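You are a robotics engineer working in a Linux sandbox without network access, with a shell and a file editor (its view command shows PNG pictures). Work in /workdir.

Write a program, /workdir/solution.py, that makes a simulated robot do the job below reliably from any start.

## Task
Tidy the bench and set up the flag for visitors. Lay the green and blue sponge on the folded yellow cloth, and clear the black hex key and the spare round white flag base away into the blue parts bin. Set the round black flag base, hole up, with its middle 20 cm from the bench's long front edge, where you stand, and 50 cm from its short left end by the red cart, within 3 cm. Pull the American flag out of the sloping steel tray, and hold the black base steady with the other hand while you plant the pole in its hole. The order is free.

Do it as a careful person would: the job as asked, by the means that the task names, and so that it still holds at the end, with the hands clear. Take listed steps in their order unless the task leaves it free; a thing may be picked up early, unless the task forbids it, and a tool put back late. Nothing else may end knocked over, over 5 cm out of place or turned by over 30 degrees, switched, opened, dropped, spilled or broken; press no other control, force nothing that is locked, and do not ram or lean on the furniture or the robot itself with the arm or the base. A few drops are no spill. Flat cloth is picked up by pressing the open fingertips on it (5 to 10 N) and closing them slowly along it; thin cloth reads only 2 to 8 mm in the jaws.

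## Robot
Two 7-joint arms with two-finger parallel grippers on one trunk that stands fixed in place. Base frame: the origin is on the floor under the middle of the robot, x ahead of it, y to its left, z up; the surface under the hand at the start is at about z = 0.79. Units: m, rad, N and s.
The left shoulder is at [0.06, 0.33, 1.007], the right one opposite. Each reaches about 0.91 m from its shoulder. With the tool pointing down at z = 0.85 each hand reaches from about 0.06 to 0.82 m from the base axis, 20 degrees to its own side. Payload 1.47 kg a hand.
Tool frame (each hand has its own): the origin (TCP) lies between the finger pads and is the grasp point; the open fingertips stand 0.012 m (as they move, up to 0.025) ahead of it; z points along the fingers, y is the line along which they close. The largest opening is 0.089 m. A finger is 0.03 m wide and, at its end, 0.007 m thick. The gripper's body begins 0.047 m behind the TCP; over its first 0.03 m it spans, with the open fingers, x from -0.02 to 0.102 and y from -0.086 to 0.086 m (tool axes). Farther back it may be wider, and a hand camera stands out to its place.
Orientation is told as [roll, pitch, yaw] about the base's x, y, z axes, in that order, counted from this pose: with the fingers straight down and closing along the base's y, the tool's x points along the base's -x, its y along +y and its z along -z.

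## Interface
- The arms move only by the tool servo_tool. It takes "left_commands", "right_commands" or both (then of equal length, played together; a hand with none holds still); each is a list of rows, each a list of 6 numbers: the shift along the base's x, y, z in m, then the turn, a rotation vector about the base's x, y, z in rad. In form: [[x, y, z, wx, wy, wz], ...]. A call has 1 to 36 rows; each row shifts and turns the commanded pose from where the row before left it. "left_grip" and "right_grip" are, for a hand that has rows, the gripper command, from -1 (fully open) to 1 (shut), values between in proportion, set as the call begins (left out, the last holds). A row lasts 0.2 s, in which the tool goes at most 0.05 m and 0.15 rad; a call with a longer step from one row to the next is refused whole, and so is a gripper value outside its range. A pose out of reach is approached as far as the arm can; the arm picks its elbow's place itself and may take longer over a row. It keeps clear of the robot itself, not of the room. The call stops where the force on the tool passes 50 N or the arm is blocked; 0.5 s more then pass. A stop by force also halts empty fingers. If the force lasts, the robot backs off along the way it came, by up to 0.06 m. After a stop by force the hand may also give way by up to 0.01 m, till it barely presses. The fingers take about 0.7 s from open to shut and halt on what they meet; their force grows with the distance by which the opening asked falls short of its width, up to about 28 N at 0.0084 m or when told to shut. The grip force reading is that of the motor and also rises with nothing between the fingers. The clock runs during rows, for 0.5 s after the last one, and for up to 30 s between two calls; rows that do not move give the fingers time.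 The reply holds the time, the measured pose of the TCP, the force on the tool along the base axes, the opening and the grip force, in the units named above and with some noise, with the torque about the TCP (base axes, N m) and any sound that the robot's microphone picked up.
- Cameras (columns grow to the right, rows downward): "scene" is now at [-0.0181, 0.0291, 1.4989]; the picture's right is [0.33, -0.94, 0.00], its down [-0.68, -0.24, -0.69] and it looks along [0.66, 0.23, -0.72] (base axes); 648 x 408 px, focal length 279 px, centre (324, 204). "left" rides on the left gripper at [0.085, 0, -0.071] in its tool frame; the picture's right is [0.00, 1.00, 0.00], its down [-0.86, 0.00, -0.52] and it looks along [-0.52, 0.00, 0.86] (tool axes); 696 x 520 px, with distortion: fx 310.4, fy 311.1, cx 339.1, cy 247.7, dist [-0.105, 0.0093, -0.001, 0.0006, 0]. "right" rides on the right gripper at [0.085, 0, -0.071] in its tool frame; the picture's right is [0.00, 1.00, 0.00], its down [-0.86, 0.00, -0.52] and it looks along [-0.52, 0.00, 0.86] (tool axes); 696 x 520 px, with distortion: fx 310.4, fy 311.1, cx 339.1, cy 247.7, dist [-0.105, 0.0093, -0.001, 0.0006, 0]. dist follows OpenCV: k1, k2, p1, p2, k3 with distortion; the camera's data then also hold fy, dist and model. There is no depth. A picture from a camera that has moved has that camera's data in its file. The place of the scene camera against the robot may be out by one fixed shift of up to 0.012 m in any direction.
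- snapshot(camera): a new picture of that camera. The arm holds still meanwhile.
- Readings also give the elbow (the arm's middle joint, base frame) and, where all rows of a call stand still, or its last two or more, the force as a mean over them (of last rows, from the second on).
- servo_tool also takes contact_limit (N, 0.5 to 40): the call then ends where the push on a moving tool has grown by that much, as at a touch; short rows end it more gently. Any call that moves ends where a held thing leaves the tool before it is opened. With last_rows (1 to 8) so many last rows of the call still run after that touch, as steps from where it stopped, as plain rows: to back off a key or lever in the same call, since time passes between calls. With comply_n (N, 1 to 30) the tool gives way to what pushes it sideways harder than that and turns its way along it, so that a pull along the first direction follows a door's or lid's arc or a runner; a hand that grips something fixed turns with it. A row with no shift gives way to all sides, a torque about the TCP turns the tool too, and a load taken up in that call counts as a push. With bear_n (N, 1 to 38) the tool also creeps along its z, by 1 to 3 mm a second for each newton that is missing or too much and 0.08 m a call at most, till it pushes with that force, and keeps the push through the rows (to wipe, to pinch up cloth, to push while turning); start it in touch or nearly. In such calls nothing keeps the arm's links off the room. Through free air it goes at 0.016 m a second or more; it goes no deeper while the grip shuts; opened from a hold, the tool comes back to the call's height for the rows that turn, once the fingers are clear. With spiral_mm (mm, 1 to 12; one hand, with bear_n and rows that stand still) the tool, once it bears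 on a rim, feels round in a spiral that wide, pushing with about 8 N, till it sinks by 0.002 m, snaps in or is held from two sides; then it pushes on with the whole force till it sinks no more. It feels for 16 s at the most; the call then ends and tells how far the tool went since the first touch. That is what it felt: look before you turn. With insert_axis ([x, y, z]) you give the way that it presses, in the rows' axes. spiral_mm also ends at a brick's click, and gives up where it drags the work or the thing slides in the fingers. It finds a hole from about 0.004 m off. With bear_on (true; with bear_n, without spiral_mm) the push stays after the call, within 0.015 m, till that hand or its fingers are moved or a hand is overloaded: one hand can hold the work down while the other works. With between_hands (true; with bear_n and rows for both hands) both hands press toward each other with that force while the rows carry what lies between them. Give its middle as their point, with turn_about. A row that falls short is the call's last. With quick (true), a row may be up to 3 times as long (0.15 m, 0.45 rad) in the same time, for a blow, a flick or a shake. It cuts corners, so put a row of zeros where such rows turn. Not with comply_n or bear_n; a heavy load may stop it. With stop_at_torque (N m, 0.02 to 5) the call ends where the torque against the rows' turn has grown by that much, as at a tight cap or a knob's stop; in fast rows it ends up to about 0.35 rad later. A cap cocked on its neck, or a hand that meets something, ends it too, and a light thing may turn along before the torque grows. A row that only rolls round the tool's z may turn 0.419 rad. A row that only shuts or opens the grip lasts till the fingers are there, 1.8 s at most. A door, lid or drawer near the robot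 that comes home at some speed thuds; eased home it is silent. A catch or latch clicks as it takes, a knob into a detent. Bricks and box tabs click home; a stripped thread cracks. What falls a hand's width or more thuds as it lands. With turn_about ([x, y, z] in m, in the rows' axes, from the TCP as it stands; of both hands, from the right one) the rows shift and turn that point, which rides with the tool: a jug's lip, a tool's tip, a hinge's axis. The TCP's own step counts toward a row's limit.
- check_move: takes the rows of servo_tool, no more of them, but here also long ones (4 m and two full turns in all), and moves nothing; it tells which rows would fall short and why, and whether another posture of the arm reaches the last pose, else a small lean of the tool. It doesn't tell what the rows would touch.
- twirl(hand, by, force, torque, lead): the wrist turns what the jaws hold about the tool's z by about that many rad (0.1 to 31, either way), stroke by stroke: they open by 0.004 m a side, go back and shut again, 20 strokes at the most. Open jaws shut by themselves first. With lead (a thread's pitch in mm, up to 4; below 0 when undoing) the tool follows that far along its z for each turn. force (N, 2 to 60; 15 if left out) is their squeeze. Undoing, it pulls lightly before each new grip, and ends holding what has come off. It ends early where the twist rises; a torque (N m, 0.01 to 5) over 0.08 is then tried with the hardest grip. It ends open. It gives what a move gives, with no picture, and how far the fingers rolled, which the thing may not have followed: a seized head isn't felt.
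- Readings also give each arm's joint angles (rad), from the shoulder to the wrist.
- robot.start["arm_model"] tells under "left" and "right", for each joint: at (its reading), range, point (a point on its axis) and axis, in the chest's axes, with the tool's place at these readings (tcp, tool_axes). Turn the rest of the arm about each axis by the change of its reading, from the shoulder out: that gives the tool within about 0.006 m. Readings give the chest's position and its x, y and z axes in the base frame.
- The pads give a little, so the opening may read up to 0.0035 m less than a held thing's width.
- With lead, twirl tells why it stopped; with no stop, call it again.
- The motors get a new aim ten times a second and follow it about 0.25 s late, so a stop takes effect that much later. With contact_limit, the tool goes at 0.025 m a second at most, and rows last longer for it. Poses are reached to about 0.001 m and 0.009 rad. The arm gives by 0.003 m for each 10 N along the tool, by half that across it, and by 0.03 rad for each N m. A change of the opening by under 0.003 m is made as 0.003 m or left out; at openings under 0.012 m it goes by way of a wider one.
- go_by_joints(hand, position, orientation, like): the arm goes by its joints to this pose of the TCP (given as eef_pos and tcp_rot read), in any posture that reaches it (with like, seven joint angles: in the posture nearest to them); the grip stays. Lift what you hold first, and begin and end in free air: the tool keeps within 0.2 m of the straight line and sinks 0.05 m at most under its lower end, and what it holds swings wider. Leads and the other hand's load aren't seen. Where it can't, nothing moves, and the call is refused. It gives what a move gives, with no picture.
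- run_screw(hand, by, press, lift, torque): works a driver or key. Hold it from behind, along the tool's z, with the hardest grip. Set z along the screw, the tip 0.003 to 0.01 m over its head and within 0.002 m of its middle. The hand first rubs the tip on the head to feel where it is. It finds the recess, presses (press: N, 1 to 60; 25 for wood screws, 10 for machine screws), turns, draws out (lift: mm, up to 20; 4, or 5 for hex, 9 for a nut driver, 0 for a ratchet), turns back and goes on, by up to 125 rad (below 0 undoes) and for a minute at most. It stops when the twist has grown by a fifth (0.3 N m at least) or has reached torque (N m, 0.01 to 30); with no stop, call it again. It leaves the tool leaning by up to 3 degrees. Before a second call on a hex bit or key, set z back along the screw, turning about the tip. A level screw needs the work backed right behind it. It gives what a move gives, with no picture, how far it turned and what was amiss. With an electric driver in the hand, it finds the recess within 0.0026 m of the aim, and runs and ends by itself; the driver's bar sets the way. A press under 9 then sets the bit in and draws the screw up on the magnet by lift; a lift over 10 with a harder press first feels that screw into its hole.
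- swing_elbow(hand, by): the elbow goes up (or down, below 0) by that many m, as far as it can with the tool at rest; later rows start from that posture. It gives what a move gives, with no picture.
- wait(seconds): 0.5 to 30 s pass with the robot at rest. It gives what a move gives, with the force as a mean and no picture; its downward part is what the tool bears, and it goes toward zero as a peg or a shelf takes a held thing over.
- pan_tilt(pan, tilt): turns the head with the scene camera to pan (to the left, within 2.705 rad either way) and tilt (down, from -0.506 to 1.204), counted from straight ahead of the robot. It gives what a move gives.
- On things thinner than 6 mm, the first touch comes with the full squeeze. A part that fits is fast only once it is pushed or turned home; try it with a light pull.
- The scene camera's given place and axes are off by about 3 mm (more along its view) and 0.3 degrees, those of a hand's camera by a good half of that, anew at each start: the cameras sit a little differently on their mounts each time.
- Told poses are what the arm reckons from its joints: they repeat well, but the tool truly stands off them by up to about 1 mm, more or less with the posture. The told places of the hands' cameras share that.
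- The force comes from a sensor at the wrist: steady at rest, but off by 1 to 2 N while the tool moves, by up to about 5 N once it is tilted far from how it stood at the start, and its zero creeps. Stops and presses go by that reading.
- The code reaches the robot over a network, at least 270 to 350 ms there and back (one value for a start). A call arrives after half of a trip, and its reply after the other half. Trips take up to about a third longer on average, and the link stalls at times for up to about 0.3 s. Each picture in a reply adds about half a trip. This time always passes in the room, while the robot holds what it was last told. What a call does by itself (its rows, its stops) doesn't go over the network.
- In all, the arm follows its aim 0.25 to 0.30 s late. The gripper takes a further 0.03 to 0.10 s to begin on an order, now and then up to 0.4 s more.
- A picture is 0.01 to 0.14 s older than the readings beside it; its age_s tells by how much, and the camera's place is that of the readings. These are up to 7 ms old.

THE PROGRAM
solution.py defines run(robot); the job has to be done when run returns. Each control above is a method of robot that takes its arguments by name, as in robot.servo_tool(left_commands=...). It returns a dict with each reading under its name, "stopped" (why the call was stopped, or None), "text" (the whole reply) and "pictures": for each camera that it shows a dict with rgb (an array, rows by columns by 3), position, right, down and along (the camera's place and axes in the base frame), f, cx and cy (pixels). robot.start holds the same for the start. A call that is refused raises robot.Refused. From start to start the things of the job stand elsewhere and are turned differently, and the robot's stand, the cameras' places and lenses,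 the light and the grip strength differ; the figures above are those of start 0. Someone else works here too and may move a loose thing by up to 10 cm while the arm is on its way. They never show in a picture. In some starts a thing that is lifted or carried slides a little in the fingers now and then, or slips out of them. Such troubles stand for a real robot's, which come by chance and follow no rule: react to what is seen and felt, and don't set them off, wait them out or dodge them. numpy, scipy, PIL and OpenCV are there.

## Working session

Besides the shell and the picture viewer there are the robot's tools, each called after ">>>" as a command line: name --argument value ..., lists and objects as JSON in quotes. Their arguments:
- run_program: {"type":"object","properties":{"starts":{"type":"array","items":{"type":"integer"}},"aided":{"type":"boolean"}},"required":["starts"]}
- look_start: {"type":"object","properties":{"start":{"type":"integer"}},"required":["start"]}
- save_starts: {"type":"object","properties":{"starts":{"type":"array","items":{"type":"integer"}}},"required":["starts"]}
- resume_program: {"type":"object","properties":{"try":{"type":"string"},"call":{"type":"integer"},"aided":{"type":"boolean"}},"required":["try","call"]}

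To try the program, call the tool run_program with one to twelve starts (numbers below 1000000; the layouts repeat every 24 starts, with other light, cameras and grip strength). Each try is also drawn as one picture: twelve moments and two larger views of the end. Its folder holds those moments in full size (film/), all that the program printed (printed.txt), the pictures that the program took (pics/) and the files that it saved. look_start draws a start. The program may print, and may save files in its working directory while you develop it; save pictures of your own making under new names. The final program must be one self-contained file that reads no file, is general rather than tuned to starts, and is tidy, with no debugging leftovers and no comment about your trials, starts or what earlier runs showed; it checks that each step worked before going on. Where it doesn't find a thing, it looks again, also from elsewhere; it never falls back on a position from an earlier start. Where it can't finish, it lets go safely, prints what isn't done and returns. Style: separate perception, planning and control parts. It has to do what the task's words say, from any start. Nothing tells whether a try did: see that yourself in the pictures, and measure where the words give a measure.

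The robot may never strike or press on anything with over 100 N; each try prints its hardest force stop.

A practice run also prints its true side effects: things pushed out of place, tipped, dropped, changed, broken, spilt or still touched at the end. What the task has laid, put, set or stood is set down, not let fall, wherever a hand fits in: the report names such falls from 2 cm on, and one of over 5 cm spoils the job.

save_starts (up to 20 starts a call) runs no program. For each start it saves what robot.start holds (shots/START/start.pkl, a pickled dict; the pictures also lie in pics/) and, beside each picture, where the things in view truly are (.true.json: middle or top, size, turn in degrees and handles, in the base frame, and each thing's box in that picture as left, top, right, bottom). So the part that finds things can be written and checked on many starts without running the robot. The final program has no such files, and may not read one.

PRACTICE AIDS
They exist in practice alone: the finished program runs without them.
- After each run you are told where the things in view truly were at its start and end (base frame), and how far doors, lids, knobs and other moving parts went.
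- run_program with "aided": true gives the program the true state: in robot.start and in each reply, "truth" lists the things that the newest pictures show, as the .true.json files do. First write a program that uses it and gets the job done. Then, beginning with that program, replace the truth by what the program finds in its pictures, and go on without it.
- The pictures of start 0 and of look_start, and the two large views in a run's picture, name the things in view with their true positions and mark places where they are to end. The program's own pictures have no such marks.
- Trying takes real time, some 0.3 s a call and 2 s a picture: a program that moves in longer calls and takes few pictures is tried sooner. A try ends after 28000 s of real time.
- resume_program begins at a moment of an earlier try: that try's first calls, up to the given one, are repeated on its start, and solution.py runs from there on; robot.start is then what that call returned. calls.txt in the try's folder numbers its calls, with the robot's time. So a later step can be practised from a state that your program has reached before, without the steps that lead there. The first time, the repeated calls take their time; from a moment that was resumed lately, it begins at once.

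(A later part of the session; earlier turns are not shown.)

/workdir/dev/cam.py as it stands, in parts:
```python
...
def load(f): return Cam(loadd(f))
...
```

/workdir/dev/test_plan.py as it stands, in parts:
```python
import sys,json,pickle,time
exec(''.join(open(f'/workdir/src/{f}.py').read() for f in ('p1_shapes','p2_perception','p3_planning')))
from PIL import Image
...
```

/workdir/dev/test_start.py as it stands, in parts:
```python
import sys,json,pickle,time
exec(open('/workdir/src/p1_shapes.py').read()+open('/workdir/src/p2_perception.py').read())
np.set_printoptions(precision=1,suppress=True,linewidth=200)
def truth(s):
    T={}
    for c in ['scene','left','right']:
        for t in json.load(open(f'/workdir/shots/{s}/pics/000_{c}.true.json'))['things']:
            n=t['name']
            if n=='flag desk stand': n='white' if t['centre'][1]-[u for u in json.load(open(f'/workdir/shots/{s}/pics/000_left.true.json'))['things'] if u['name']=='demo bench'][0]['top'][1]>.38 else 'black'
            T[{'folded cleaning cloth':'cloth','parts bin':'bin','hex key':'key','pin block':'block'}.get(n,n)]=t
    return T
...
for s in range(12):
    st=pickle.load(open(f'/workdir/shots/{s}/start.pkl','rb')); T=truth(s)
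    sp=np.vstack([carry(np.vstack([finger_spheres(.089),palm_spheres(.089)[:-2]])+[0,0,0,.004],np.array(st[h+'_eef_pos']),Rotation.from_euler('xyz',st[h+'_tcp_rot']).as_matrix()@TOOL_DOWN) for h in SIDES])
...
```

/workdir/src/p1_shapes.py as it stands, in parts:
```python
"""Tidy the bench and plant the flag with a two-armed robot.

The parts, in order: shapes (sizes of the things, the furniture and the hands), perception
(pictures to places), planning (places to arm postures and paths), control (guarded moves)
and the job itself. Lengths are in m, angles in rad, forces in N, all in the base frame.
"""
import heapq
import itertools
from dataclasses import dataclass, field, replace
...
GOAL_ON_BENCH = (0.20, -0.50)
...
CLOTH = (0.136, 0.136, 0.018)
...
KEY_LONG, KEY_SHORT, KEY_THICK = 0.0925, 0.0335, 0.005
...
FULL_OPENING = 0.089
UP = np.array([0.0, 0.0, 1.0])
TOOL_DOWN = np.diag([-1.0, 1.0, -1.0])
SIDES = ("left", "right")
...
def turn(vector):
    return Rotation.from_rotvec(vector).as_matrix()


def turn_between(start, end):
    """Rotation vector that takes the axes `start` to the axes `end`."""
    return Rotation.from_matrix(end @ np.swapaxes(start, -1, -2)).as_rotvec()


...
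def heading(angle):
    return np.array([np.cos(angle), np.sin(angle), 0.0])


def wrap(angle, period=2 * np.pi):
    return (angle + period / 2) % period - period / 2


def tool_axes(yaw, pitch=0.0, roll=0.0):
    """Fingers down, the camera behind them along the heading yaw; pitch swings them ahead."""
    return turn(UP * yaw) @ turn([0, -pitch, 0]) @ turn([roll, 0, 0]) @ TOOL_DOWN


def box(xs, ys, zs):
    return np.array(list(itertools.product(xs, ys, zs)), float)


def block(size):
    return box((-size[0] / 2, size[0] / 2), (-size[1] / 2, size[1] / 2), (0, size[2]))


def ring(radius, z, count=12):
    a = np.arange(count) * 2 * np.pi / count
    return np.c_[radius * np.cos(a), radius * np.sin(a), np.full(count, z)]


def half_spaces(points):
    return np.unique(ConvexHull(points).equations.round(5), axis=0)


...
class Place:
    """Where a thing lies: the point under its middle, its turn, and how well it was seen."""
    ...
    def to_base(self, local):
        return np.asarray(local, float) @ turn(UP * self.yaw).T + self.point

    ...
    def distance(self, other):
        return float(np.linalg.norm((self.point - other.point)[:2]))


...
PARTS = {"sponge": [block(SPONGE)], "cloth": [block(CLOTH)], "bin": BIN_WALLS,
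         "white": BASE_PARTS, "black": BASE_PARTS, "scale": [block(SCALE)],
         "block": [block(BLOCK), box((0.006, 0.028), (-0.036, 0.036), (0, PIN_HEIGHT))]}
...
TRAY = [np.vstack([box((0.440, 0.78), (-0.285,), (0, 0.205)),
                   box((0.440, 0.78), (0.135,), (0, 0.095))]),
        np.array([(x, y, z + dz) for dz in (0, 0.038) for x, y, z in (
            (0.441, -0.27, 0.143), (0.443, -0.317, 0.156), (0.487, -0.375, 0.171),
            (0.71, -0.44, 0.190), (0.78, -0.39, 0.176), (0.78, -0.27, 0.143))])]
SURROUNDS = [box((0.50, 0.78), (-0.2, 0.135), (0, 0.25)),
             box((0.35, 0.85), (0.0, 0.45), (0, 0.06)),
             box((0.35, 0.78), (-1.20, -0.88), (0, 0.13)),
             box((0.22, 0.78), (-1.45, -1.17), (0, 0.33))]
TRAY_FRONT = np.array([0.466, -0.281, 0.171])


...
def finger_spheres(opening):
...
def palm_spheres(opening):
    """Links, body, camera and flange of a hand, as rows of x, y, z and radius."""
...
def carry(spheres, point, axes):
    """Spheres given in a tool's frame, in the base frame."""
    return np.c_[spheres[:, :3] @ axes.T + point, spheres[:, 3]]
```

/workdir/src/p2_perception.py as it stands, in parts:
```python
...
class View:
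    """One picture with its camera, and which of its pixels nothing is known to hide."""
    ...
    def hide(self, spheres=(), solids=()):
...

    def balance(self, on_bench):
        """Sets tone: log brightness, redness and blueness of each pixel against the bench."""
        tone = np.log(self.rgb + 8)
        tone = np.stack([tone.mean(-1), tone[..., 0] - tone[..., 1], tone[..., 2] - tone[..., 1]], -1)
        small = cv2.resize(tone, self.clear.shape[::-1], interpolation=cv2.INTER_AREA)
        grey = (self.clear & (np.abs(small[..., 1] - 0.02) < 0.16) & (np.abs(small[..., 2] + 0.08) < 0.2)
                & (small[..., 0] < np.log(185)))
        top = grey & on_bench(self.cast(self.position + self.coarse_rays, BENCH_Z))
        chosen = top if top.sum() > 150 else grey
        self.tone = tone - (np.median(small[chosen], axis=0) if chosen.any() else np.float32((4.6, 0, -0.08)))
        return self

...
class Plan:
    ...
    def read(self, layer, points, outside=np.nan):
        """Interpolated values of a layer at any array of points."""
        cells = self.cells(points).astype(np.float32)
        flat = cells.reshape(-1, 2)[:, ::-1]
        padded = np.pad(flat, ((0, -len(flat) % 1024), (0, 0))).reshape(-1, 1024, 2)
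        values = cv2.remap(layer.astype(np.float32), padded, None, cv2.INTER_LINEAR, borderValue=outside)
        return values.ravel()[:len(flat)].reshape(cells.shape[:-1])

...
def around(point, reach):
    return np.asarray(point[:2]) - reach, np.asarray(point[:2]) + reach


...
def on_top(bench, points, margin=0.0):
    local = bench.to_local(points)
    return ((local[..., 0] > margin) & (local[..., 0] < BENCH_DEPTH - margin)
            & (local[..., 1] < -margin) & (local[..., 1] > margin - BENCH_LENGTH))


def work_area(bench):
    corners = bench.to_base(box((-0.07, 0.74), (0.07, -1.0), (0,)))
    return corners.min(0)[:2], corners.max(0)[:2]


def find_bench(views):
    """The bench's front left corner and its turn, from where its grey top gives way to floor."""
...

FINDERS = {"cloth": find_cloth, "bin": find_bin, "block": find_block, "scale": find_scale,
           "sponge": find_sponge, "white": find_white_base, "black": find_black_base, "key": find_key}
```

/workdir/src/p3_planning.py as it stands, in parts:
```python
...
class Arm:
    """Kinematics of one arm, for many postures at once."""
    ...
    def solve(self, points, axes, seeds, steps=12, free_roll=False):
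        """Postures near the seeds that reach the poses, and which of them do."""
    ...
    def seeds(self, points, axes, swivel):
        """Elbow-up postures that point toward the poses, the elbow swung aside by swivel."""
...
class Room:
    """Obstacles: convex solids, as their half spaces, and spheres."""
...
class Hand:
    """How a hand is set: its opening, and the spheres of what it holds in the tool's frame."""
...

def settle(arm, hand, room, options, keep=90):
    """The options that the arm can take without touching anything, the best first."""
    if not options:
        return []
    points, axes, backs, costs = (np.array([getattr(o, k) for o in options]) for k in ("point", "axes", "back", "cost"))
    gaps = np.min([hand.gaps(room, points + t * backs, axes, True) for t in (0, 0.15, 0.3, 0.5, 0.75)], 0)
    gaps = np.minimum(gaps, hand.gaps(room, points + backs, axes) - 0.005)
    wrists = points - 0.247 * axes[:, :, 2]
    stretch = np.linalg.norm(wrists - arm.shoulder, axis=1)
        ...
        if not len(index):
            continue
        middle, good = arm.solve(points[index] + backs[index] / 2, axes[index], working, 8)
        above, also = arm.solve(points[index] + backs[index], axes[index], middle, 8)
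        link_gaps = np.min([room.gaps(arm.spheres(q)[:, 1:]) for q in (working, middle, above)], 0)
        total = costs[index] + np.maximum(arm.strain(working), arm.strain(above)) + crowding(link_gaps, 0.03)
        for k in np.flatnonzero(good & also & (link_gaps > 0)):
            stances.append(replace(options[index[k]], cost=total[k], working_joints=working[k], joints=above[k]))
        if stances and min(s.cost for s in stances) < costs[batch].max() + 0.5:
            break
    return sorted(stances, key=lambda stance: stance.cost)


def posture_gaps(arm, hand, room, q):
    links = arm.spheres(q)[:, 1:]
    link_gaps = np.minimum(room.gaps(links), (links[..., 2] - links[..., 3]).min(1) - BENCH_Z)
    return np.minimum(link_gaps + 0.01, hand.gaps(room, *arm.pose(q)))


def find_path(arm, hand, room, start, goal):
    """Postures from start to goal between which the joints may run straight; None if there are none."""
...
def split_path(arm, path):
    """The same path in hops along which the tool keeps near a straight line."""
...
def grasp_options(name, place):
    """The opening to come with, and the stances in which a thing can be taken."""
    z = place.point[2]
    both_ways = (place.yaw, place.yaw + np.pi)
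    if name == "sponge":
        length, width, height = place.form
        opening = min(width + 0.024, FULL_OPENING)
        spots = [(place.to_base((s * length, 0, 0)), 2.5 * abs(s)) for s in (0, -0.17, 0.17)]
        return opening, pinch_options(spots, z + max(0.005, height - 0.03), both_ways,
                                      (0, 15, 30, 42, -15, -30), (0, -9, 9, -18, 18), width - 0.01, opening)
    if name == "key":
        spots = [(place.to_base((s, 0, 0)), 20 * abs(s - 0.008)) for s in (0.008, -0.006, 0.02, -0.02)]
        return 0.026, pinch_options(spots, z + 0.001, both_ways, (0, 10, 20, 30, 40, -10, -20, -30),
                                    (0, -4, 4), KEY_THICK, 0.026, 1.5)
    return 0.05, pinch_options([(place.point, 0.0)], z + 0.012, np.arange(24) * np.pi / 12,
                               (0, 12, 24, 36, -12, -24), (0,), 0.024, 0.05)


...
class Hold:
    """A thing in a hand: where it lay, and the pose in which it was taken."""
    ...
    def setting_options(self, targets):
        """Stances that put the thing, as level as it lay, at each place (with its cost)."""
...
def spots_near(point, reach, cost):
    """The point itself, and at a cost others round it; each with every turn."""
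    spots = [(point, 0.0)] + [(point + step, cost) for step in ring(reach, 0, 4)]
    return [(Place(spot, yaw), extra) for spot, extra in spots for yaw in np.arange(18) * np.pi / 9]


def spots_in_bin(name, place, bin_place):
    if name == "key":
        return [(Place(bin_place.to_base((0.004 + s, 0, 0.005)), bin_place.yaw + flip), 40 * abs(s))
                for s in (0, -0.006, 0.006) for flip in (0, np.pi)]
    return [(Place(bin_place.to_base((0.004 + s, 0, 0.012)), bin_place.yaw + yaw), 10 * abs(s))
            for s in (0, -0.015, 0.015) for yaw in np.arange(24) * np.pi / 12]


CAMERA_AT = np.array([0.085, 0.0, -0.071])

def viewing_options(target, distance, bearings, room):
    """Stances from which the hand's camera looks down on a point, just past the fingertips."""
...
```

View /tmp/a.png

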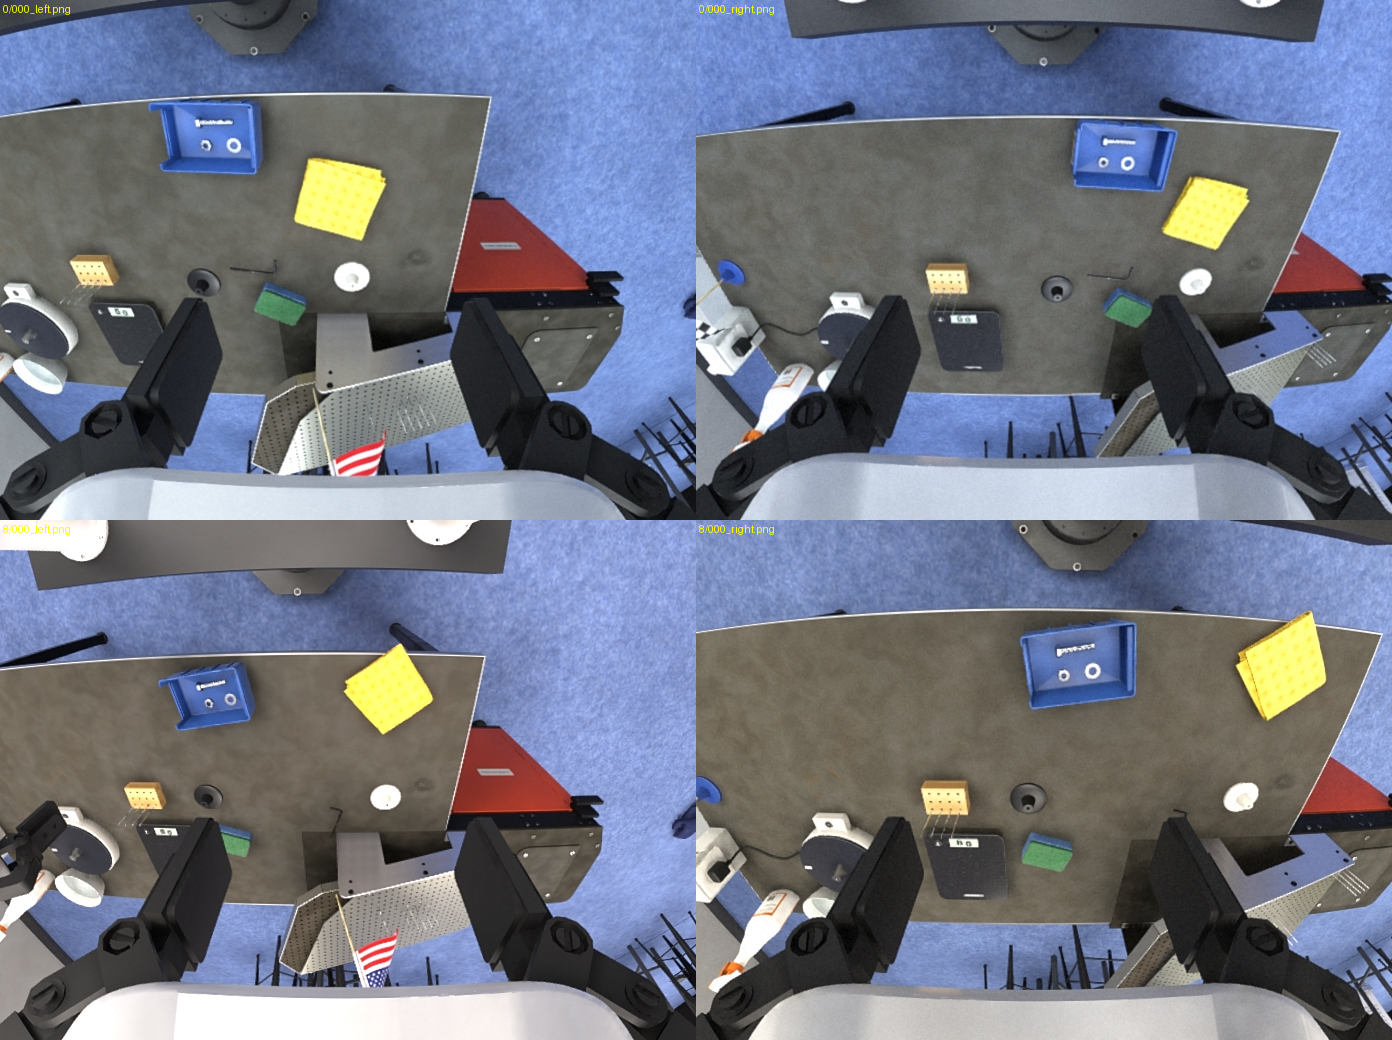

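```bash
cd /workdir; python3 - <<'EOF'
import re
p='src/p1_shapes.py'; s=open(p).read()
s=s.replace('import heapq\n','import copy\nimport heapq\n')
s=s.replace('''TRAY_FRONT = np.array([0.466, -0.281, 0.171])
''','''OVER_TRAY = box((0.43, 0.58), (-0.33, -0.08), (0.14, 0.46))

# The robot's own stand and head, in the base frame.
TRUNK = [box((-0.15, 0.17), (-0.45, 0.45), (0.0, 0.76)), box((-0.10, 0.06), (-0.07, 0.11), (0.7, 1.58)),
         box((-0.01, 0.13), (0.26, 0.40), (0.7, 0.88)), box((-0.01, 0.13), (-0.40, -0.26), (0.7, 0.88))]


def parts_of(name, place, margin=0.0):
    """The convex parts of a thing where it lies, each widened by the margin."""
    if name == "sponge":
        parts = [block(place.form)]
    elif name == "key":
        half, thick = KEY_LONG / 2, KEY_THICK / 2
        parts = [box((-half, half), (-thick, thick), (0, KEY_THICK)),
                 box((half - thick, half + thick), (0, place.form * KEY_SHORT), (0, KEY_THICK))]
    else:
        parts = PARTS[name]
    if margin:
        parts = [(part[:, None] + ring(margin, 0, 4)).reshape(-1, 3) for part in parts]
    return [place.to_base(part) for part in parts]
''')
open(p,'w').write(s)

p='src/p2_perception.py'; s=open(p).read()
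s=s.replace('''    def balance(self, on_bench):''','''    def behind(self, solids):
        """A copy in which these solids, too, hide what lies behind them."""
        other = copy.copy(self)
        other.clear = self.clear.copy()
        other.hide(solids=solids)
        return other

    def balance(self, on_bench):''')
s=s[:s.index('FINDERS = ')]+'''FINDERS = {"bin": (find_bin, 0.7), "cloth": (find_cloth, 0.6), "block": (find_block, 0.55),
           "scale": (find_scale, 0.55), "sponge": (find_sponge, 0.65), "white": (find_white_base, 0.72),
           "black": (find_black_base, 0.7), "key": (find_key, 0.7)}


class Scene:
    """What is known of the bench and of the things on it."""

    def __init__(self, bench):
        self.bench = bench
        self.places = {}
        self.flag_solids = [bench.to_base(OVER_TRAY)]
        self.tray = [half_spaces(bench.to_base(part)) for part in TRAY]
        self.surrounds = [half_spaces(bench.to_base(part)) for part in SURROUNDS]
        self.trunk = [half_spaces(part) for part in TRUNK]

    def goal(self):
        return self.bench.to_base((*GOAL_ON_BENCH, 0))

    def things(self, without=(), margin=0.0):
        return [half_spaces(part) for name, place in self.places.items() if name not in without
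                for part in parts_of(name, place, margin)]

    def solids(self, without=()):
        flag = [] if "flag" in without else [half_spaces(part) for part in self.flag_solids]
        return self.tray + self.surrounds + self.trunk + self.things(without) + flag

    def find(self, name, views, area=None, z=None):
        """The best sighting of a thing in these views, or None."""
        finder, least = FINDERS[name]
        area = work_area(self.bench) if area is None else area
        if name in ("white", "black", "key"):
            hiding = self.surrounds + self.things((name, "cloth", "key"), 0.006)
            views = [view.behind(hiding) for view in views]
        found = [finder(view, self.bench, area, *([] if z is None else [z])) for view in views]
        return max((place for place in found if place and place.quality >= least),
                   key=lambda place: place.quality, default=None)
'''
open(p,'w').write(s)
EOF
cat > src/p4_control.py <<'EOF'
# ======================================================================================
# Control
# ======================================================================================

class Mishap(Exception):
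    """A step did not end as it should."""


class Body:
    """The robot's controls, with its latest readings and what each hand holds."""

    def __init__(self, robot):
        self.robot, self.readings = robot, robot.start
        self.arms = {side: Arm(robot.start, side) for side in SIDES}
        self.holds = dict.fromkeys(SIDES)

    def call(self, control, **arguments):
        try:
            reply = getattr(self.robot, control)(**arguments)
        except self.robot.Refused as refusal:
            raise Mishap(f"a move was refused ({refusal})") from refusal
        if "left_eef_pos" in reply:
            self.readings = reply
        dev_call(self, control, arguments, reply)  #DEV
        return reply

    def reading(self, side, name):
        return np.array(self.readings[f"{side}_{name}"], float)

    def joints(self, side):
        return self.reading(side, "joint angles")

    def width(self, side):
        return float(self.reading(side, "width"))

    def pose(self, side):
        axes = Rotation.from_euler("xyz", self.reading(side, "tcp_rot")).as_matrix() @ TOOL_DOWN
        return self.reading(side, "eef_pos"), axes

    def hand(self, side):
        hold = self.holds[side]
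        return Hand(self.width(side), hold.spheres()) if hold else Hand(self.width(side))

    def spheres(self, side):
        """The whole arm with its hand and load, as it stands."""
        point, axes = self.pose(side)
        palm, ends = self.hand(side).spheres(point[None], axes[None])
        return np.vstack([self.arms[side].spheres(self.joints(side))[0], palm[0], ends[0]])

    def in_the_way(self, camera):
        """Spheres of the robot that may hide things from a camera."""
        spheres = [self.spheres(side) for side in SIDES if side != camera]
        if camera in SIDES:
            hand = self.hand(camera)
            own = np.vstack([finger_spheres(hand.opening), palm_spheres(hand.opening)[:-2]])
            spheres.append(carry(own, *self.pose(camera)))
        return np.vstack(spheres) + (0, 0, 0, 0.003)

    def picture(self, camera):
        return self.call("snapshot", camera=camera)["pictures"][camera]

    def glide(self, side, point, axes=None, step=0.03, limit=None):
        """Moves the tool straight; with a limit, only till it touches. True if it got there."""
        start, start_axes = self.pose(side)
        shift = point - start
        spin = np.zeros(3) if axes is None else turn_between(start_axes, axes)
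        count = int(np.ceil(max(np.linalg.norm(shift) / step, np.linalg.norm(spin) / 0.1, 1)))
        row = (np.r_[shift, spin] / count).tolist()
        guard = {} if limit is None else {"contact_limit": limit}
        for done in range(0, count, 36):
            rows = {f"{side}_commands": [row] * min(36, count - done)}
            if self.call("servo_tool", **rows, **guard)["stopped"]:
                return False
        return True

    def shift(self, side, by, **how):
        return self.glide(side, self.pose(side)[0] + by, **how)

    def grip(self, side, opening):
        """Drives the fingers toward an opening, and tells the one they got to."""
        command = float(np.clip(1 - 2 * opening / FULL_OPENING, -1, 1))
        self.call("servo_tool", **{f"{side}_commands": [[0.0] * 6] * 4, f"{side}_grip": command})
        return self.width(side)

    def follow(self, side, path):
        """Goes through the postures of a path."""
        arm = self.arms[side]
        for joints in split_path(arm, path):
            points, axes = arm.pose(joints)
            angles = Rotation.from_matrix(axes[0] @ TOOL_DOWN).as_euler("xyz")
            reply = self.call("go_by_joints", hand=side, position=points[0].tolist(),
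                              orientation=angles.tolist(), like=joints.tolist())
            if reply["stopped"]:
                raise Mishap(f"the {side} arm was stopped on its way ({reply['stopped']})")
            if np.abs(self.joints(side) - joints).max() > 0.5:
                raise Mishap(f"the {side} arm ended in another posture")
EOF
cat > src/p5_job.py <<'EOF'
# ======================================================================================
# The job
# ======================================================================================

WORDS = {"sponge": "the sponge", "cloth": "the cloth", "bin": "the parts bin", "key": "the hex key",
         "white": "the white base", "black": "the black base", "flag": "the flag"}
DESTINATIONS = {"sponge": "cloth", "key": "bin", "white": "bin", "black": None}
SQUEEZE_TO = {"sponge": 0.04, "key": 0.0, "white": 0.0, "black": 0.0}
HELD_WIDTHS = {"sponge": (0.02, 0.07), "key": (0.0015, 0.009), "white": (0.012, 0.03), "black": (0.012, 0.03)}
LOOKOUTS = ((0.25, -0.25), (0.30, -0.60), (0.48, -0.42), (0.52, -0.70), (0.38, -0.12), (0.15, -0.85))


def other(side):
    return SIDES[1 - SIDES.index(side)]


class Worker:
    """Looking and getting about."""

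    def __init__(self, robot):
        self.body = Body(robot)
        self.scene = None
        self.start = robot.start

    def view(self, camera, picture=None):
        view = View(picture or self.body.picture(camera), self.body.in_the_way(camera))
        if self.scene is None:
            return view.balance(lambda p: (np.abs(p[..., 0] - 0.56) < 0.14) & (np.abs(p[..., 1]) < 0.4))
        view.hide(solids=self.scene.tray)
        return view.balance(lambda points: on_top(self.scene.bench, points, 0.01))

    def room(self, side, without=(), alone=False):
        spheres = np.zeros((0, 4)) if alone else self.body.spheres(other(side)) + (0, 0, 0, 0.005)
        return Room(self.scene.solids(without), spheres)

    def travel(self, side, joints, without=()):
        arm, now = self.body.arms[side], self.body.joints(side)
        if np.abs(joints - now).max() < 0.02:
            return
        path = find_path(arm, self.body.hand(side), self.room(side, without), now, joints)
        if path is None:
            raise Mishap(f"there is no free way for the {side} arm")
        self.body.follow(side, path)

    def park(self, side):
        self.travel(side, parking_joints(self.body.arms[side]))

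    def look_at(self, target, sides=SIDES, bearings=None, distance=0.36):
        """A view of a point from above, by whichever of the hands gets there best."""
        bearings = np.arange(12) * np.pi / 6 if bearings is None else bearings
        choices = []
        for side in sides:
            room = self.room(side, alone=len(sides) == 2)
            options = viewing_options(target, distance, bearings, room)
            stances = settle(self.body.arms[side], self.body.hand(side), room, options)
            choices += [(stance.cost + 0.15 * np.abs(stance.joints - self.body.joints(side)).max(), side, stance)
                        for stance in stances]
        if not choices:
            return None
        _, side, stance = min(choices, key=lambda choice: choice[0])
        if len(sides) == 2:
            self.park(other(side))
        self.travel(side, stance.joints)
        return self.view(side)

    def notice(self, names, views, area=None):
        """Updates the places of those of the things that the views show, and names them."""
        seen = []
        for name in FINDERS:
            if name in names:
                place = self.scene.find(name, views, area)
                dev_seen(self, name, place)  #DEV
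                if place:
                    self.scene.places[name] = place
                    seen.append(name)
        return seen

    def search(self, name, sides=SIDES):
        """Looks for a thing where it last was, then all over the bench and from several sides."""
        last = self.scene.places.pop(name, None)
        targets = ([last.point] if last else []) + [self.scene.bench.to_base((*spot, 0)) for spot in LOOKOUTS]
        for bearings, target in itertools.product((None, (0.9, 1.4), (-0.9, -1.4)), targets):
            view = self.look_at(target, sides, bearings)
            if view and self.notice([name], [view]):
                return self.scene.places[name]
        raise Mishap(f"{WORDS[name]} was not found")

    def locate(self, name):
        return self.scene.places.get(name) or self.search(name)

    def survey(self):
        """Finds the bench and what is on it."""
        pictures = [self.start["pictures"][side] for side in SIDES]
        bench = find_bench([self.view(side, picture) for side, picture in zip(SIDES, pictures)])
        if bench is None:
            raise Mishap("the bench was not found")
        self.scene = Scene(bench)
        dev_bench(self)  #DEV
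        self.notice(FINDERS, [self.view(side, picture) for side, picture in zip(SIDES, pictures)])
        for side in sorted(SIDES, key=lambda s: -abs(self.body.pose(s)[0][1])):
            self.park(side)


class Tidier(Worker):
    """Taking things and setting them down."""

    def targets(self, name):
        if DESTINATIONS[name] is None:
            return spots_near(self.scene.goal(), 0.012, 1.0)
        home = self.scene.places[DESTINATIONS[name]]
        if name == "sponge":
            return spots_near(home.point + UP * CLOTH[2], 0.015, 0.5)
        return spots_in_bin(name, home)

    def settings(self, side, hold, targets, alone=False):
        opening = release_opening(hold.name, hold.place)
        room = self.room(side, (hold.name, *RESTS_ON[hold.name]), alone)
        return settle(self.body.arms[side], Hand(opening, hold.spheres()), room, hold.setting_options(targets))

    def choose(self, name, targets):
        """The hand and the grasp with which a thing can be brought to one of the targets."""
        place = self.scene.places[name]
        opening, options = grasp_options(name, place)
        plans = []
        for side in SIDES:
            grasps = settle(self.body.arms[side], Hand(opening), self.room(side, (name,), True), options, thorough=True)
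            for grasp in distinct(grasps)[:24]:
                if plans and grasp.cost + 0.2 > min(plan[0] for plan in plans):
                    break
                settings = self.settings(side, Hold(name, place, grasp.point, grasp.axes), targets, True)
                if settings:
                    plans.append((grasp.cost + settings[0].cost, side, grasp))
        return min(plans, key=lambda plan: plan[0], default=None)

    def plan_move(self, name):
        """As choose, by way of a free spot in both arms' reach where one hand can't do it alone."""
        direct = self.choose(name, self.targets(name))
        if direct and direct[0] < 5:
            return direct[1], direct[2], False
        relay = self.choose(name, self.free_spots(name))
        if relay and (direct is None or relay[0] + 2 < direct[0]):
            return relay[1], relay[2], True
        if direct:
            return direct[1], direct[2], False
        raise Mishap(f"no hand can get at {WORDS[name]}")

    def free_spots(self, name):
        return clear_spots(self.scene.bench, self.room("left", (name,), True), self.scene.goal())

    def approach(self, side, name, grasp):
        """Comes down round a thing by steps, looking at each. None if it has been moved."""
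        planned = self.scene.places[name]
        for height in (1.0, 0.35, 0.0):
            if not self.notice([name], [self.view(side)], around(planned.point, 0.17)):
                if height == 1.0 or height > 0:
                    return None
            place = self.scene.places[name]
            spin = turn_since(name, planned, place)
            if place.distance(planned) > 0.014 or abs(spin) > 0.25:
                return None
            if height == 0:
                break
            point = place.point + turn(UP * spin) @ (grasp.point - planned.point)
            axes = turn(UP * spin) @ grasp.axes
            goal = point + grasp.back * (0.35 if height == 1 else 0)
            if height == 1:
                self.body.glide(side, point + grasp.back, axes)
            if name == "key" and height < 1:
                if not self.body.glide(side, goal + UP * 0.005, step=0.004, limit=4):
                    return None
                self.body.glide(side, goal - UP * 0.004, step=0.001, limit=3)
                self.body.shift(side, UP * 0.0008)
            elif not self.body.glide(side, goal, step=0.004, limit=4):
                return None
            taken = place
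        return taken

    def take(self, name):
        """Picks a thing up. Tells the hand that has it, and whether it goes to a free spot first."""
        for _ in range(5):
            place = self.locate(name)
            side, grasp, relay = self.plan_move(name)
            dev_plan(name, side, grasp, relay)  #DEV
            self.park(other(side))
            opening = grasp_options(name, place)[0]
            self.body.grip(side, opening)
            self.travel(side, grasp.joints)
            place = self.approach(side, name, grasp)
            if place:
                low, high = HELD_WIDTHS[name]
                if low < self.body.grip(side, SQUEEZE_TO[name]) < high:
                    self.body.holds[side] = Hold(name, place, *self.body.pose(side))
                    del self.scene.places[name]
                    self.body.shift(side, UP * 0.01, step=0.005)
                    self.body.shift(side, grasp.back - UP * 0.01, step=0.015)
                    return side, relay
                self.body.grip(side, opening)
            self.body.glide(side, grasp.point + grasp.back)
            if not self.notice([name], [self.view(side)]):
                self.search(name)
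        raise Mishap(f"{WORDS[name]} could not be taken")

    def put(self, side, relay):
        """Sets down what a hand holds."""
        hold = self.body.holds[side]
        name, home = hold.name, DESTINATIONS[hold.name]
        for _ in range(5):
            settings = self.settings(side, hold, self.free_spots(name) if relay else self.targets(name))
            if not settings:
                raise Mishap(f"there is no way to set {WORDS[name]} down")
            now = self.body.joints(side)
            setting = min(settings, key=lambda s: s.cost + 0.1 * np.abs(s.joints - now).max())
            dev_plan(name + " set", side, setting, relay)  #DEV
            self.travel(side, setting.joints)
            point = setting.point
            if home and not relay:
                before = self.scene.places[home]
                view = self.view(side)
                view.hide(carry(hold.spheres(), *self.body.pose(side)) + (0, 0, 0, 0.008))
                self.notice([home], [view], around(before.point, 0.22))
                after = self.scene.places[home]
                if after.distance(before) > 0.012 or (home == "bin" and abs(wrap(after.yaw - before.yaw)) > 0.1):
                    continue
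                point = point + after.point - before.point
                self.body.glide(side, point + setting.back)
            self.body.glide(side, point + UP * 0.025, step=0.004, limit=4)
            self.body.glide(side, point - UP * 0.004, step=0.0015, limit=2.5)
            height = self.body.pose(side)[0][2] - point[2]
            dev_log("set down at", round(height, 4))  #DEV
            if height > 0.02:
                self.body.glide(side, point + setting.back)
                continue
            self.body.grip(side, release_opening(name, hold.place))
            self.body.holds[side] = None
            self.body.shift(side, UP * 0.03, step=0.01)
            self.body.glide(side, point + setting.back)
            self.scene.places[name] = replace(hold.place, point=setting.target.point, yaw=setting.target.yaw)
            self.view(side)  #DEV
            return
        raise Mishap(f"{WORDS[name]} could not be set down")

    def bring(self, name):
        for _ in range(3):
            if DESTINATIONS[name]:
                self.locate(DESTINATIONS[name])
            side, relay = self.take(name)
            self.put(side, relay)
            if not relay:
                return


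def run(robot):
    job = Tidier(robot)
    job.survey()
    for name in ("sponge", "key", "white", "black"):
        try:
            job.bring(name)
        except Mishap as mishap:
            print("MISHAP", mishap)
            return
    for side in SIDES:
        job.park(side)
EOF
python3 - <<'EOF'
p='/workdir/src/p3_planning.py'; s=open(p).read()
s=s.replace('def settle(arm, hand, room, options, keep=90):','def settle(arm, hand, room, options, thorough=False, keep=90):')
s=s.replace("if stances and min(s.cost for s in stances) < costs[batch].max() + 0.5:","if stances and not thorough and min(s.cost for s in stances) < costs[batch].max() + 0.5:")
s=s.replace('''def posture_gaps(''','''def distinct(stances):
    """The first of each group of stances that are much alike."""
    kept = []
    for stance in stances:
        if all(np.abs(stance.axes - k.axes).max() > 0.12 or np.abs(stance.point - k.point).max() > 0.012
               for k in kept):
            kept.append(stance)
    return kept


def parking_joints(arm):
    """A posture in which the hand waits high up, out to its own side."""
    outward = np.sign(arm.shoulder[1])
    points = np.array([arm.shoulder + (0.27, 0.24 * outward, 0.15)])
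    axes = tool_axes(np.pi + 0.7 * outward)[None]
    return arm.solve(points, axes, arm.seeds(points, axes, 0.0), 30, free_roll=True)[0][0]


def posture_gaps(''')
s=s[:s.index('def spots_in_bin')]+'''def spots_in_bin(name, bin_place):
    if name == "key":
        return [(Place(bin_place.to_base((0.004 + s, 0, z)), bin_place.yaw + flip), 40 * abs(s) + 60 * (z - 0.005))
                for s in (0, -0.006, 0.006) for z in (0.005, 0.011, 0.017) for flip in (0, np.pi)]
    return [(Place(bin_place.to_base((0.004 + s, 0, 0.012)), bin_place.yaw + yaw), 10 * abs(s))
            for s in (0, -0.015, 0.015) for yaw in np.arange(24) * np.pi / 12]


def clear_spots(bench, room, middle):
    """The roomiest spots on the bench near the given middle, each with every turn."""
    points = bench.to_base(box(np.arange(0.08, 0.36, 0.03), np.arange(-0.75, -0.2, 0.03), (0,)))
    gaps = room.gaps(np.c_[points + UP * 0.004, np.zeros(len(points))][:, None])
    costs = 20 * np.maximum(0.11 - gaps, 0) + 3 * np.abs(points[:, 1]) + np.linalg.norm(points - middle, axis=1)
    return [(Place(points[i], yaw), costs[i]) for i in np.argsort(costs)[:6] for yaw in np.arange(12) * np.pi / 6]


def release_opening(name, place):
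    return {"sponge": min(place.form[1] + 0.016, FULL_OPENING) if name == "sponge" else 0, "key": 0.018}.get(name, 0.04)


RESTS_ON = {"sponge": ("cloth",), "key": (), "white": ("key",), "black": ()}


def turn_since(name, before, after):
    """How far a thing has turned, as far as that matters for taking it."""
    return 0.0 if name in ("white", "black") else wrap(after.yaw - before.yaw, np.pi)


'''+s[s.index('CAMERA_AT = '):]
s=s.replace("(0, 15, 30, 42, -15, -30)","(0, 15, 30, 42, -15, -30, -42)")
open(p,'w').write(s)
EOF
cat > dev/devlog.py <<'EOF'
import time as _time, pickle as _pickle
np.set_printoptions(precision=4, suppress=True, linewidth=220)
DEV = {"n": 0, "truth": {}, "t0": _time.process_time(), "pics": 0, "bench_y": None}
def dev_log(*a):
    print(f"[{DEV['n']:3d}]", *a)
def dev_truth(reply):
    tr = reply.get("truth") if hasattr(reply, "get") else None
    if not tr: return
    things = tr["things"] if isinstance(tr, dict) and "things" in tr else tr
    if isinstance(things, dict): things = [t for v in things.values() for t in (v["things"] if isinstance(v, dict) else v)]
    for t in things:
        if not isinstance(t, dict): continue
        n = {'folded cleaning cloth': 'cloth', 'parts bin': 'bin', 'hex key': 'key', 'pin block': 'block', 'small american flag': 'flag', "black stand's hole": 'hole'}.get(t["name"], t["name"])
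        if n == 'flag desk stand': DEV["truth"].setdefault('_stands', []).append(t); DEV["truth"]['_stands'] = DEV["truth"]['_stands'][-2:]
        DEV["truth"][n] = t
def dev_call(body, control, args, reply):
    DEV["n"] += 1
    dev_truth(reply)
    if control == "snapshot":
        cam = args["camera"]
        _pickle.dump({"readings": {k: v for k, v in body.readings.items() if k not in ("pictures", "text")}, "truth": reply.get("truth"), "holds": {s: h and dict(h.__dict__, place=getattr(h, 'place', None) and h.place.__dict__) for s, h in body.holds.items()}}, open(f"state_{DEV['n']:03d}.pkl", "wb"))
        dev_log("   snap", cam); return
    side = args.get("hand") or ("left" if "left_commands" in args else "right")
    extra = {k: (round(v, 2) if isinstance(v, float) else v) for k, v in args.items() if k not in ("hand", "position", "orientation", "like", "left_commands", "right_commands")}
    sound = [l for l in reply["text"].split("\n") if "sound" in l.lower() or "heard" in l.lower() or "spiral" in l.lower() or "felt" in l.lower()]
    dev_log("  ", control[:5], side[0], extra or "", "p", body.reading(side, "eef_pos"), "w", body.width(side), "gf", body.reading(side, "grip_force"), "F", body.reading(side, "ft_force"), "t", reply["time"], "cpu", round(_time.process_time() - DEV["t0"]), ("STOP " + str(reply["stopped"])) if reply["stopped"] else "", sound or "")
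def dev_seen(job, name, place):
    if not DEV["truth"]: dev_truth(job.start)
    if place is None: return dev_log("seen", name, None)
    T = DEV["truth"]; t = T.get(name); e = ""
    if name in ("white", "black") and T.get('_stands'):
        t = min(T['_stands'], key=lambda t: np.linalg.norm(np.array(t["centre"][:2]) - place.point[:2]))
    if t and "centre" in t:
        c = np.array(t["centre"][:2])
        if name == "key" and "yaw" in t: c = c + .0155 * heading(np.radians(t['yaw'] - 90))[:2] - .001 * heading(np.radians(t['yaw']))[:2]
        e = f"err {np.round((place.point[:2] - c) * 1e3, 1)} tyaw {t.get('yaw')} tilt {t.get('tilt')}"
    dev_log("seen", name, place.point, f"yaw {np.degrees(place.yaw):.0f} q {place.quality:.2f}", place.form, e)
def dev_bench(job):
    dev_log("bench", job.scene.bench.point, round(np.degrees(job.scene.bench.yaw), 2), "goal", job.scene.goal())
def dev_plan(name, side, st, relay=False):
    z = st.axes[:, 2]
    dev_log("PLAN", name, side, "relay" if relay else "", "cost", round(float(st.cost), 2), st.point, "z", np.round(z, 2), "x", np.round(st.axes[:, 0], 2), "back", st.back, "q", np.round(st.joints, 2))
EOF
cat > dev/build.py <<'EOF'
import sys,glob,re
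final='final' in sys.argv
parts=[open(f).read().rstrip('\n')+'\n' for f in sorted(glob.glob('/workdir/src/p*.py'))]
if final:
    s='\n\n'.join(parts); s=''.join(l for l in s.splitlines(True) if not l.rstrip().endswith('#DEV'))
else:
    s='\n\n'.join(parts[:1]+[open('/workdir/dev/devlog.py').read()]+parts[1:])
    for a in sys.argv[1:]:
        if a.endswith('.py'): s+='\n\n'+open(a).read()
compile(s,'solution.py','exec'); open('/workdir/solution.py','w').write(s); print(len(s.splitlines()),'lines')
EOF
python3 dev/build.py
cat > dev/fake.py <<'EOF'
# plans from the start pictures only, no robot
import sys,pickle,time,json
sys.path.insert(0,'/workdir'); import solution as S; from solution import *
class R:
    class Refused(Exception): pass
def job_for(s):
    r=R(); r.start=pickle.load(open(f'/workdir/shots/{s}/start.pkl','rb'))
    S.DEV['truth'].clear()
    for c in ('left','right'): dev_truth({'truth':json.load(open(f'/workdir/shots/{s}/pics/000_{c}.true.json'))})
    j=Tidier(r); j.park=lambda side:None; j.survey(); return j
if __name__=='__main__':
  for s in map(int,sys.argv[1:]):
    print('=====',s); t=time.time(); j=job_for(s); print('survey',round(time.time()-t,1))
    for side in SIDES:
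        t=time.time(); a=j.body.arms[side]; p=find_path(a,j.body.hand(side),j.room(side),j.body.joints(side),parking_joints(a)); print('park',side,p and len(p),p and len(split_path(a,p)),round(time.time()-t,1))
    for n in DESTINATIONS:
        t=time.time()
        if n not in j.scene.places: continue
        try:
            side,g,relay=j.plan_move(n); dev_plan(n,side,g,relay)
            st=j.settings(side,Hold(n,j.scene.places[n],g.point,g.axes),j.free_spots(n) if relay else j.targets(n),True)[0]; dev_plan('   set',side,st); 
            if not relay: j.scene.places[n]=replace(j.scene.places[n],point=st.target.point,yaw=st.target.yaw)
        except Mishap as m: print('MISHAP',m)
        print(round(time.time()-t,1),'s')
EOF
cd /tmp && python3 /workdir/dev/fake.py 0 1
```

```text
1434 lines
===== 0
[  0] bench [0.3108 0.5322 0.79  ] -0.25 goal [0.5086 0.0314 0.79  ]
[  0] seen bin [0.3604 0.0995 0.79  ] yaw 266 q 0.94 None err [-0.6 -3.5] tyaw -3.0 tilt 0
[  0] seen cloth [0.4743 0.2942 0.79  ] yaw 71 q 0.87 None err [-3.7 -3.8] tyaw -106.0 tilt 0
[  0] seen block [ 0.6278 -0.223   0.79  ] yaw 0 q 0.68 None 
[  0] seen scale [ 0.8243 -0.2024  0.79  ] yaw -0 q 0.91 None 
[  0] seen sponge [0.7171 0.1753 0.79  ] yaw 60 q 0.89 (0.089, 0.06, 0.032) err [4.1 1.3] tyaw None tilt None
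[  0] seen white [0.6507 0.3228 0.79  ] yaw 0 q 1.00 None err [-0.3 -2.2] tyaw -115.0 tilt 0
[  0] seen black [0.6652 0.0103 0.79  ] yaw 0 q 0.97 None err [-2.8 -0.7] tyaw 26.0 tilt 0
[  0] seen key [0.6344 0.1205 0.79  ] yaw 83 q 1.00 1 err [-2.8 -1.3] tyaw 82.0 tilt 0
survey 4.2
park left 2 1 0.1
park right 2 1 0.1
[  0] PLAN sponge left  cost 0.85 [0.7157 0.173  0.8219] z [ 0.25  0.43 -0.87] x [-0.43 -0.75 -0.5 ] back [-0.0358 -0.0619  0.11  ] q [ 0.56  0.68 -0.08  1.27 -0.5   1.23 -1.42]
[  0] PLAN    set left  cost 0.0 [0.4769 0.2942 0.8399] z [-0.5  -0.   -0.87] x [ 0.87  0.   -0.5 ] back [0.   0.   0.12] q [ 0.07  0.28 -0.    1.7   0.03  1.69  0.06]
1.9 s
[  0] PLAN key left  cost 0.35 [0.6354 0.129  0.8181] z [ 0.02  0.17 -0.98] x [-0.12 -0.98 -0.17] back [0.   0.   0.11] q [ 0.41  0.55 -0.02  1.4  -0.17  1.25 -1.24]
[  0] PLAN    set left  cost 2.47 [0.3606 0.1041 0.8351] z [ 0.01  0.17 -0.98] x [-0.06 -0.98 -0.17] back [0.   0.   0.12] q [ 0.69 -0.22  0.03  2.29 -0.14  1.18 -0.85]
5.2 s
[  0] PLAN white left  cost 0.05 [0.6507 0.3228 0.827 ] z [ 0.  0. -1.] x [-0.71 -0.71  0.  ] back [0.   0.   0.11] q [ 0.01  0.43 -0.    1.56  0.    1.16 -2.34]
[  0] PLAN    set left  cost 0.74 [0.3601 0.0956 0.839 ] z [ 0.  0. -1.] x [ 0.83 -0.55  0.  ] back [0.   0.   0.12] q [ 0.66 -0.29 -0.    2.36  0.    1.07  0.08]
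7.1 s
[  0] PLAN black left  cost 0.3 [0.665  0.0097 0.8296] z [-0.05 -0.2  -0.98] x [ 0.25  0.94 -0.21] back [0.   0.   0.11] q [0.4  0.81 0.03 0.97 0.19 1.34 1.69]
[  0] PLAN    set left  cost 0.03 [0.508  0.0312 0.8296] z [-0.2  -0.05 -0.98] x [ 0.94  0.25 -0.21] back [0.   0.   0.12] q [0.52 0.36 0.01 1.6  0.15 1.33 0.74]
2.0 s
===== 1
[  0] bench [0.3134 0.4339 0.79  ] -0.25 goal [ 0.5112 -0.0669  0.79  ]
[  0] seen bin [ 0.3787 -0.1422  0.79  ] yaw 10 q 0.97 None err [ 0.7 -3.2] tyaw 100.0 tilt 0
[  0] seen cloth [0.4394 0.2861 0.79  ] yaw 19 q 0.89 None err [-2.6 -1.9] tyaw 21.0 tilt 0
[  0] seen block [ 0.6257 -0.3063  0.79  ] yaw -12 q 0.56 None 
[  0] seen scale [ 0.8243 -0.2932  0.79  ] yaw -1 q 0.91 None 
[  0] seen sponge [0.7692 0.0269 0.79  ] yaw 24 q 0.87 (0.089, 0.06, 0.032) err [ 5.2 -3.1] tyaw None tilt None
[  0] seen white [0.6633 0.286  0.79  ] yaw 0 q 1.00 None err [ 2.3 -0. ] tyaw -117.0 tilt 0
[  0] seen black [ 0.6438 -0.1288  0.79  ] yaw 0 q 0.98 None err [-0.2 -3.8] tyaw 175.0 tilt 0
[  0] seen key [0.5051 0.0762 0.79  ] yaw 34 q 1.00 1 err [-4.8  0.6] tyaw 34.0 tilt 0
survey 3.8
park left 2 1 0.0
park right 2 1 0.1
[  0] PLAN sponge left  cost 0.81 [0.7667 0.0259 0.8219] z [ 0.46  0.21 -0.87] x [-0.79 -0.36 -0.5 ] back [-0.0652 -0.0294  0.11  ] q [ 0.69  0.73 -0.16  1.23 -0.42  0.94 -1.92]
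[  0] PLAN    set left  cost 0.0 [0.4421 0.2861 0.8399] z [-0.5  -0.   -0.87] x [ 0.87  0.   -0.5 ] back [0.   0.   0.12] q [ 0.09  0.16 -0.    1.85  0.04  1.65  0.08]
1.9 s
[  0] PLAN key right  cost 0.32 [0.5112 0.0804 0.8181] z [-0.14 -0.1  -0.98] x [ 0.82  0.55 -0.17] back [0.   0.   0.11] q [0.73 0.69 0.   1.15 0.02 1.48 0.13]
[  0] PLAN    set right  cost 2.45 [ 0.3899 -0.1402  0.8351] z [-0.17 -0.03 -0.98] x [ 0.97  0.17 -0.17] back [0.   0.   0.12] q [ 0.5  -0.15 -0.01  2.21  0.06  1.24  0.3 ]
5.0 s
[  0] PLAN white left  cost 0.31 [0.6637 0.2864 0.8296] z [ 0.15  0.15 -0.98] x [-0.69 -0.69 -0.21] back [0.   0.   0.11] q [ 0.14  0.38 -0.02  1.66 -0.19  0.98 -2.14]
[  0] PLAN    set left  cost 0.84 [ 0.3822 -0.141   0.8416] z [-0.13  0.16 -0.98] x [ 0.63 -0.75 -0.21] back [0.   0.   0.12] q [ 0.58  0.6   0.56  1.28 -0.26  1.55  0.26]
6.0 s
[  0] PLAN black right  cost 0.0 [ 0.6438 -0.1288  0.827 ] z [ 0.  0. -1.] x [0.97 0.26 0.  ] back [0.   0.   0.11] q [ 0.33  0.53 -0.    1.4  -0.    1.21  0.07]
[  0] PLAN    set right  cost 0.0 [ 0.5112 -0.0669  0.827 ] z [ 0.  0. -1.] x [0.82 0.57 0.  ] back [0.   0.   0.12] q [ 0.53  0.19 -0.    1.86 -0.    1.09 -0.08]
2.2 s
```

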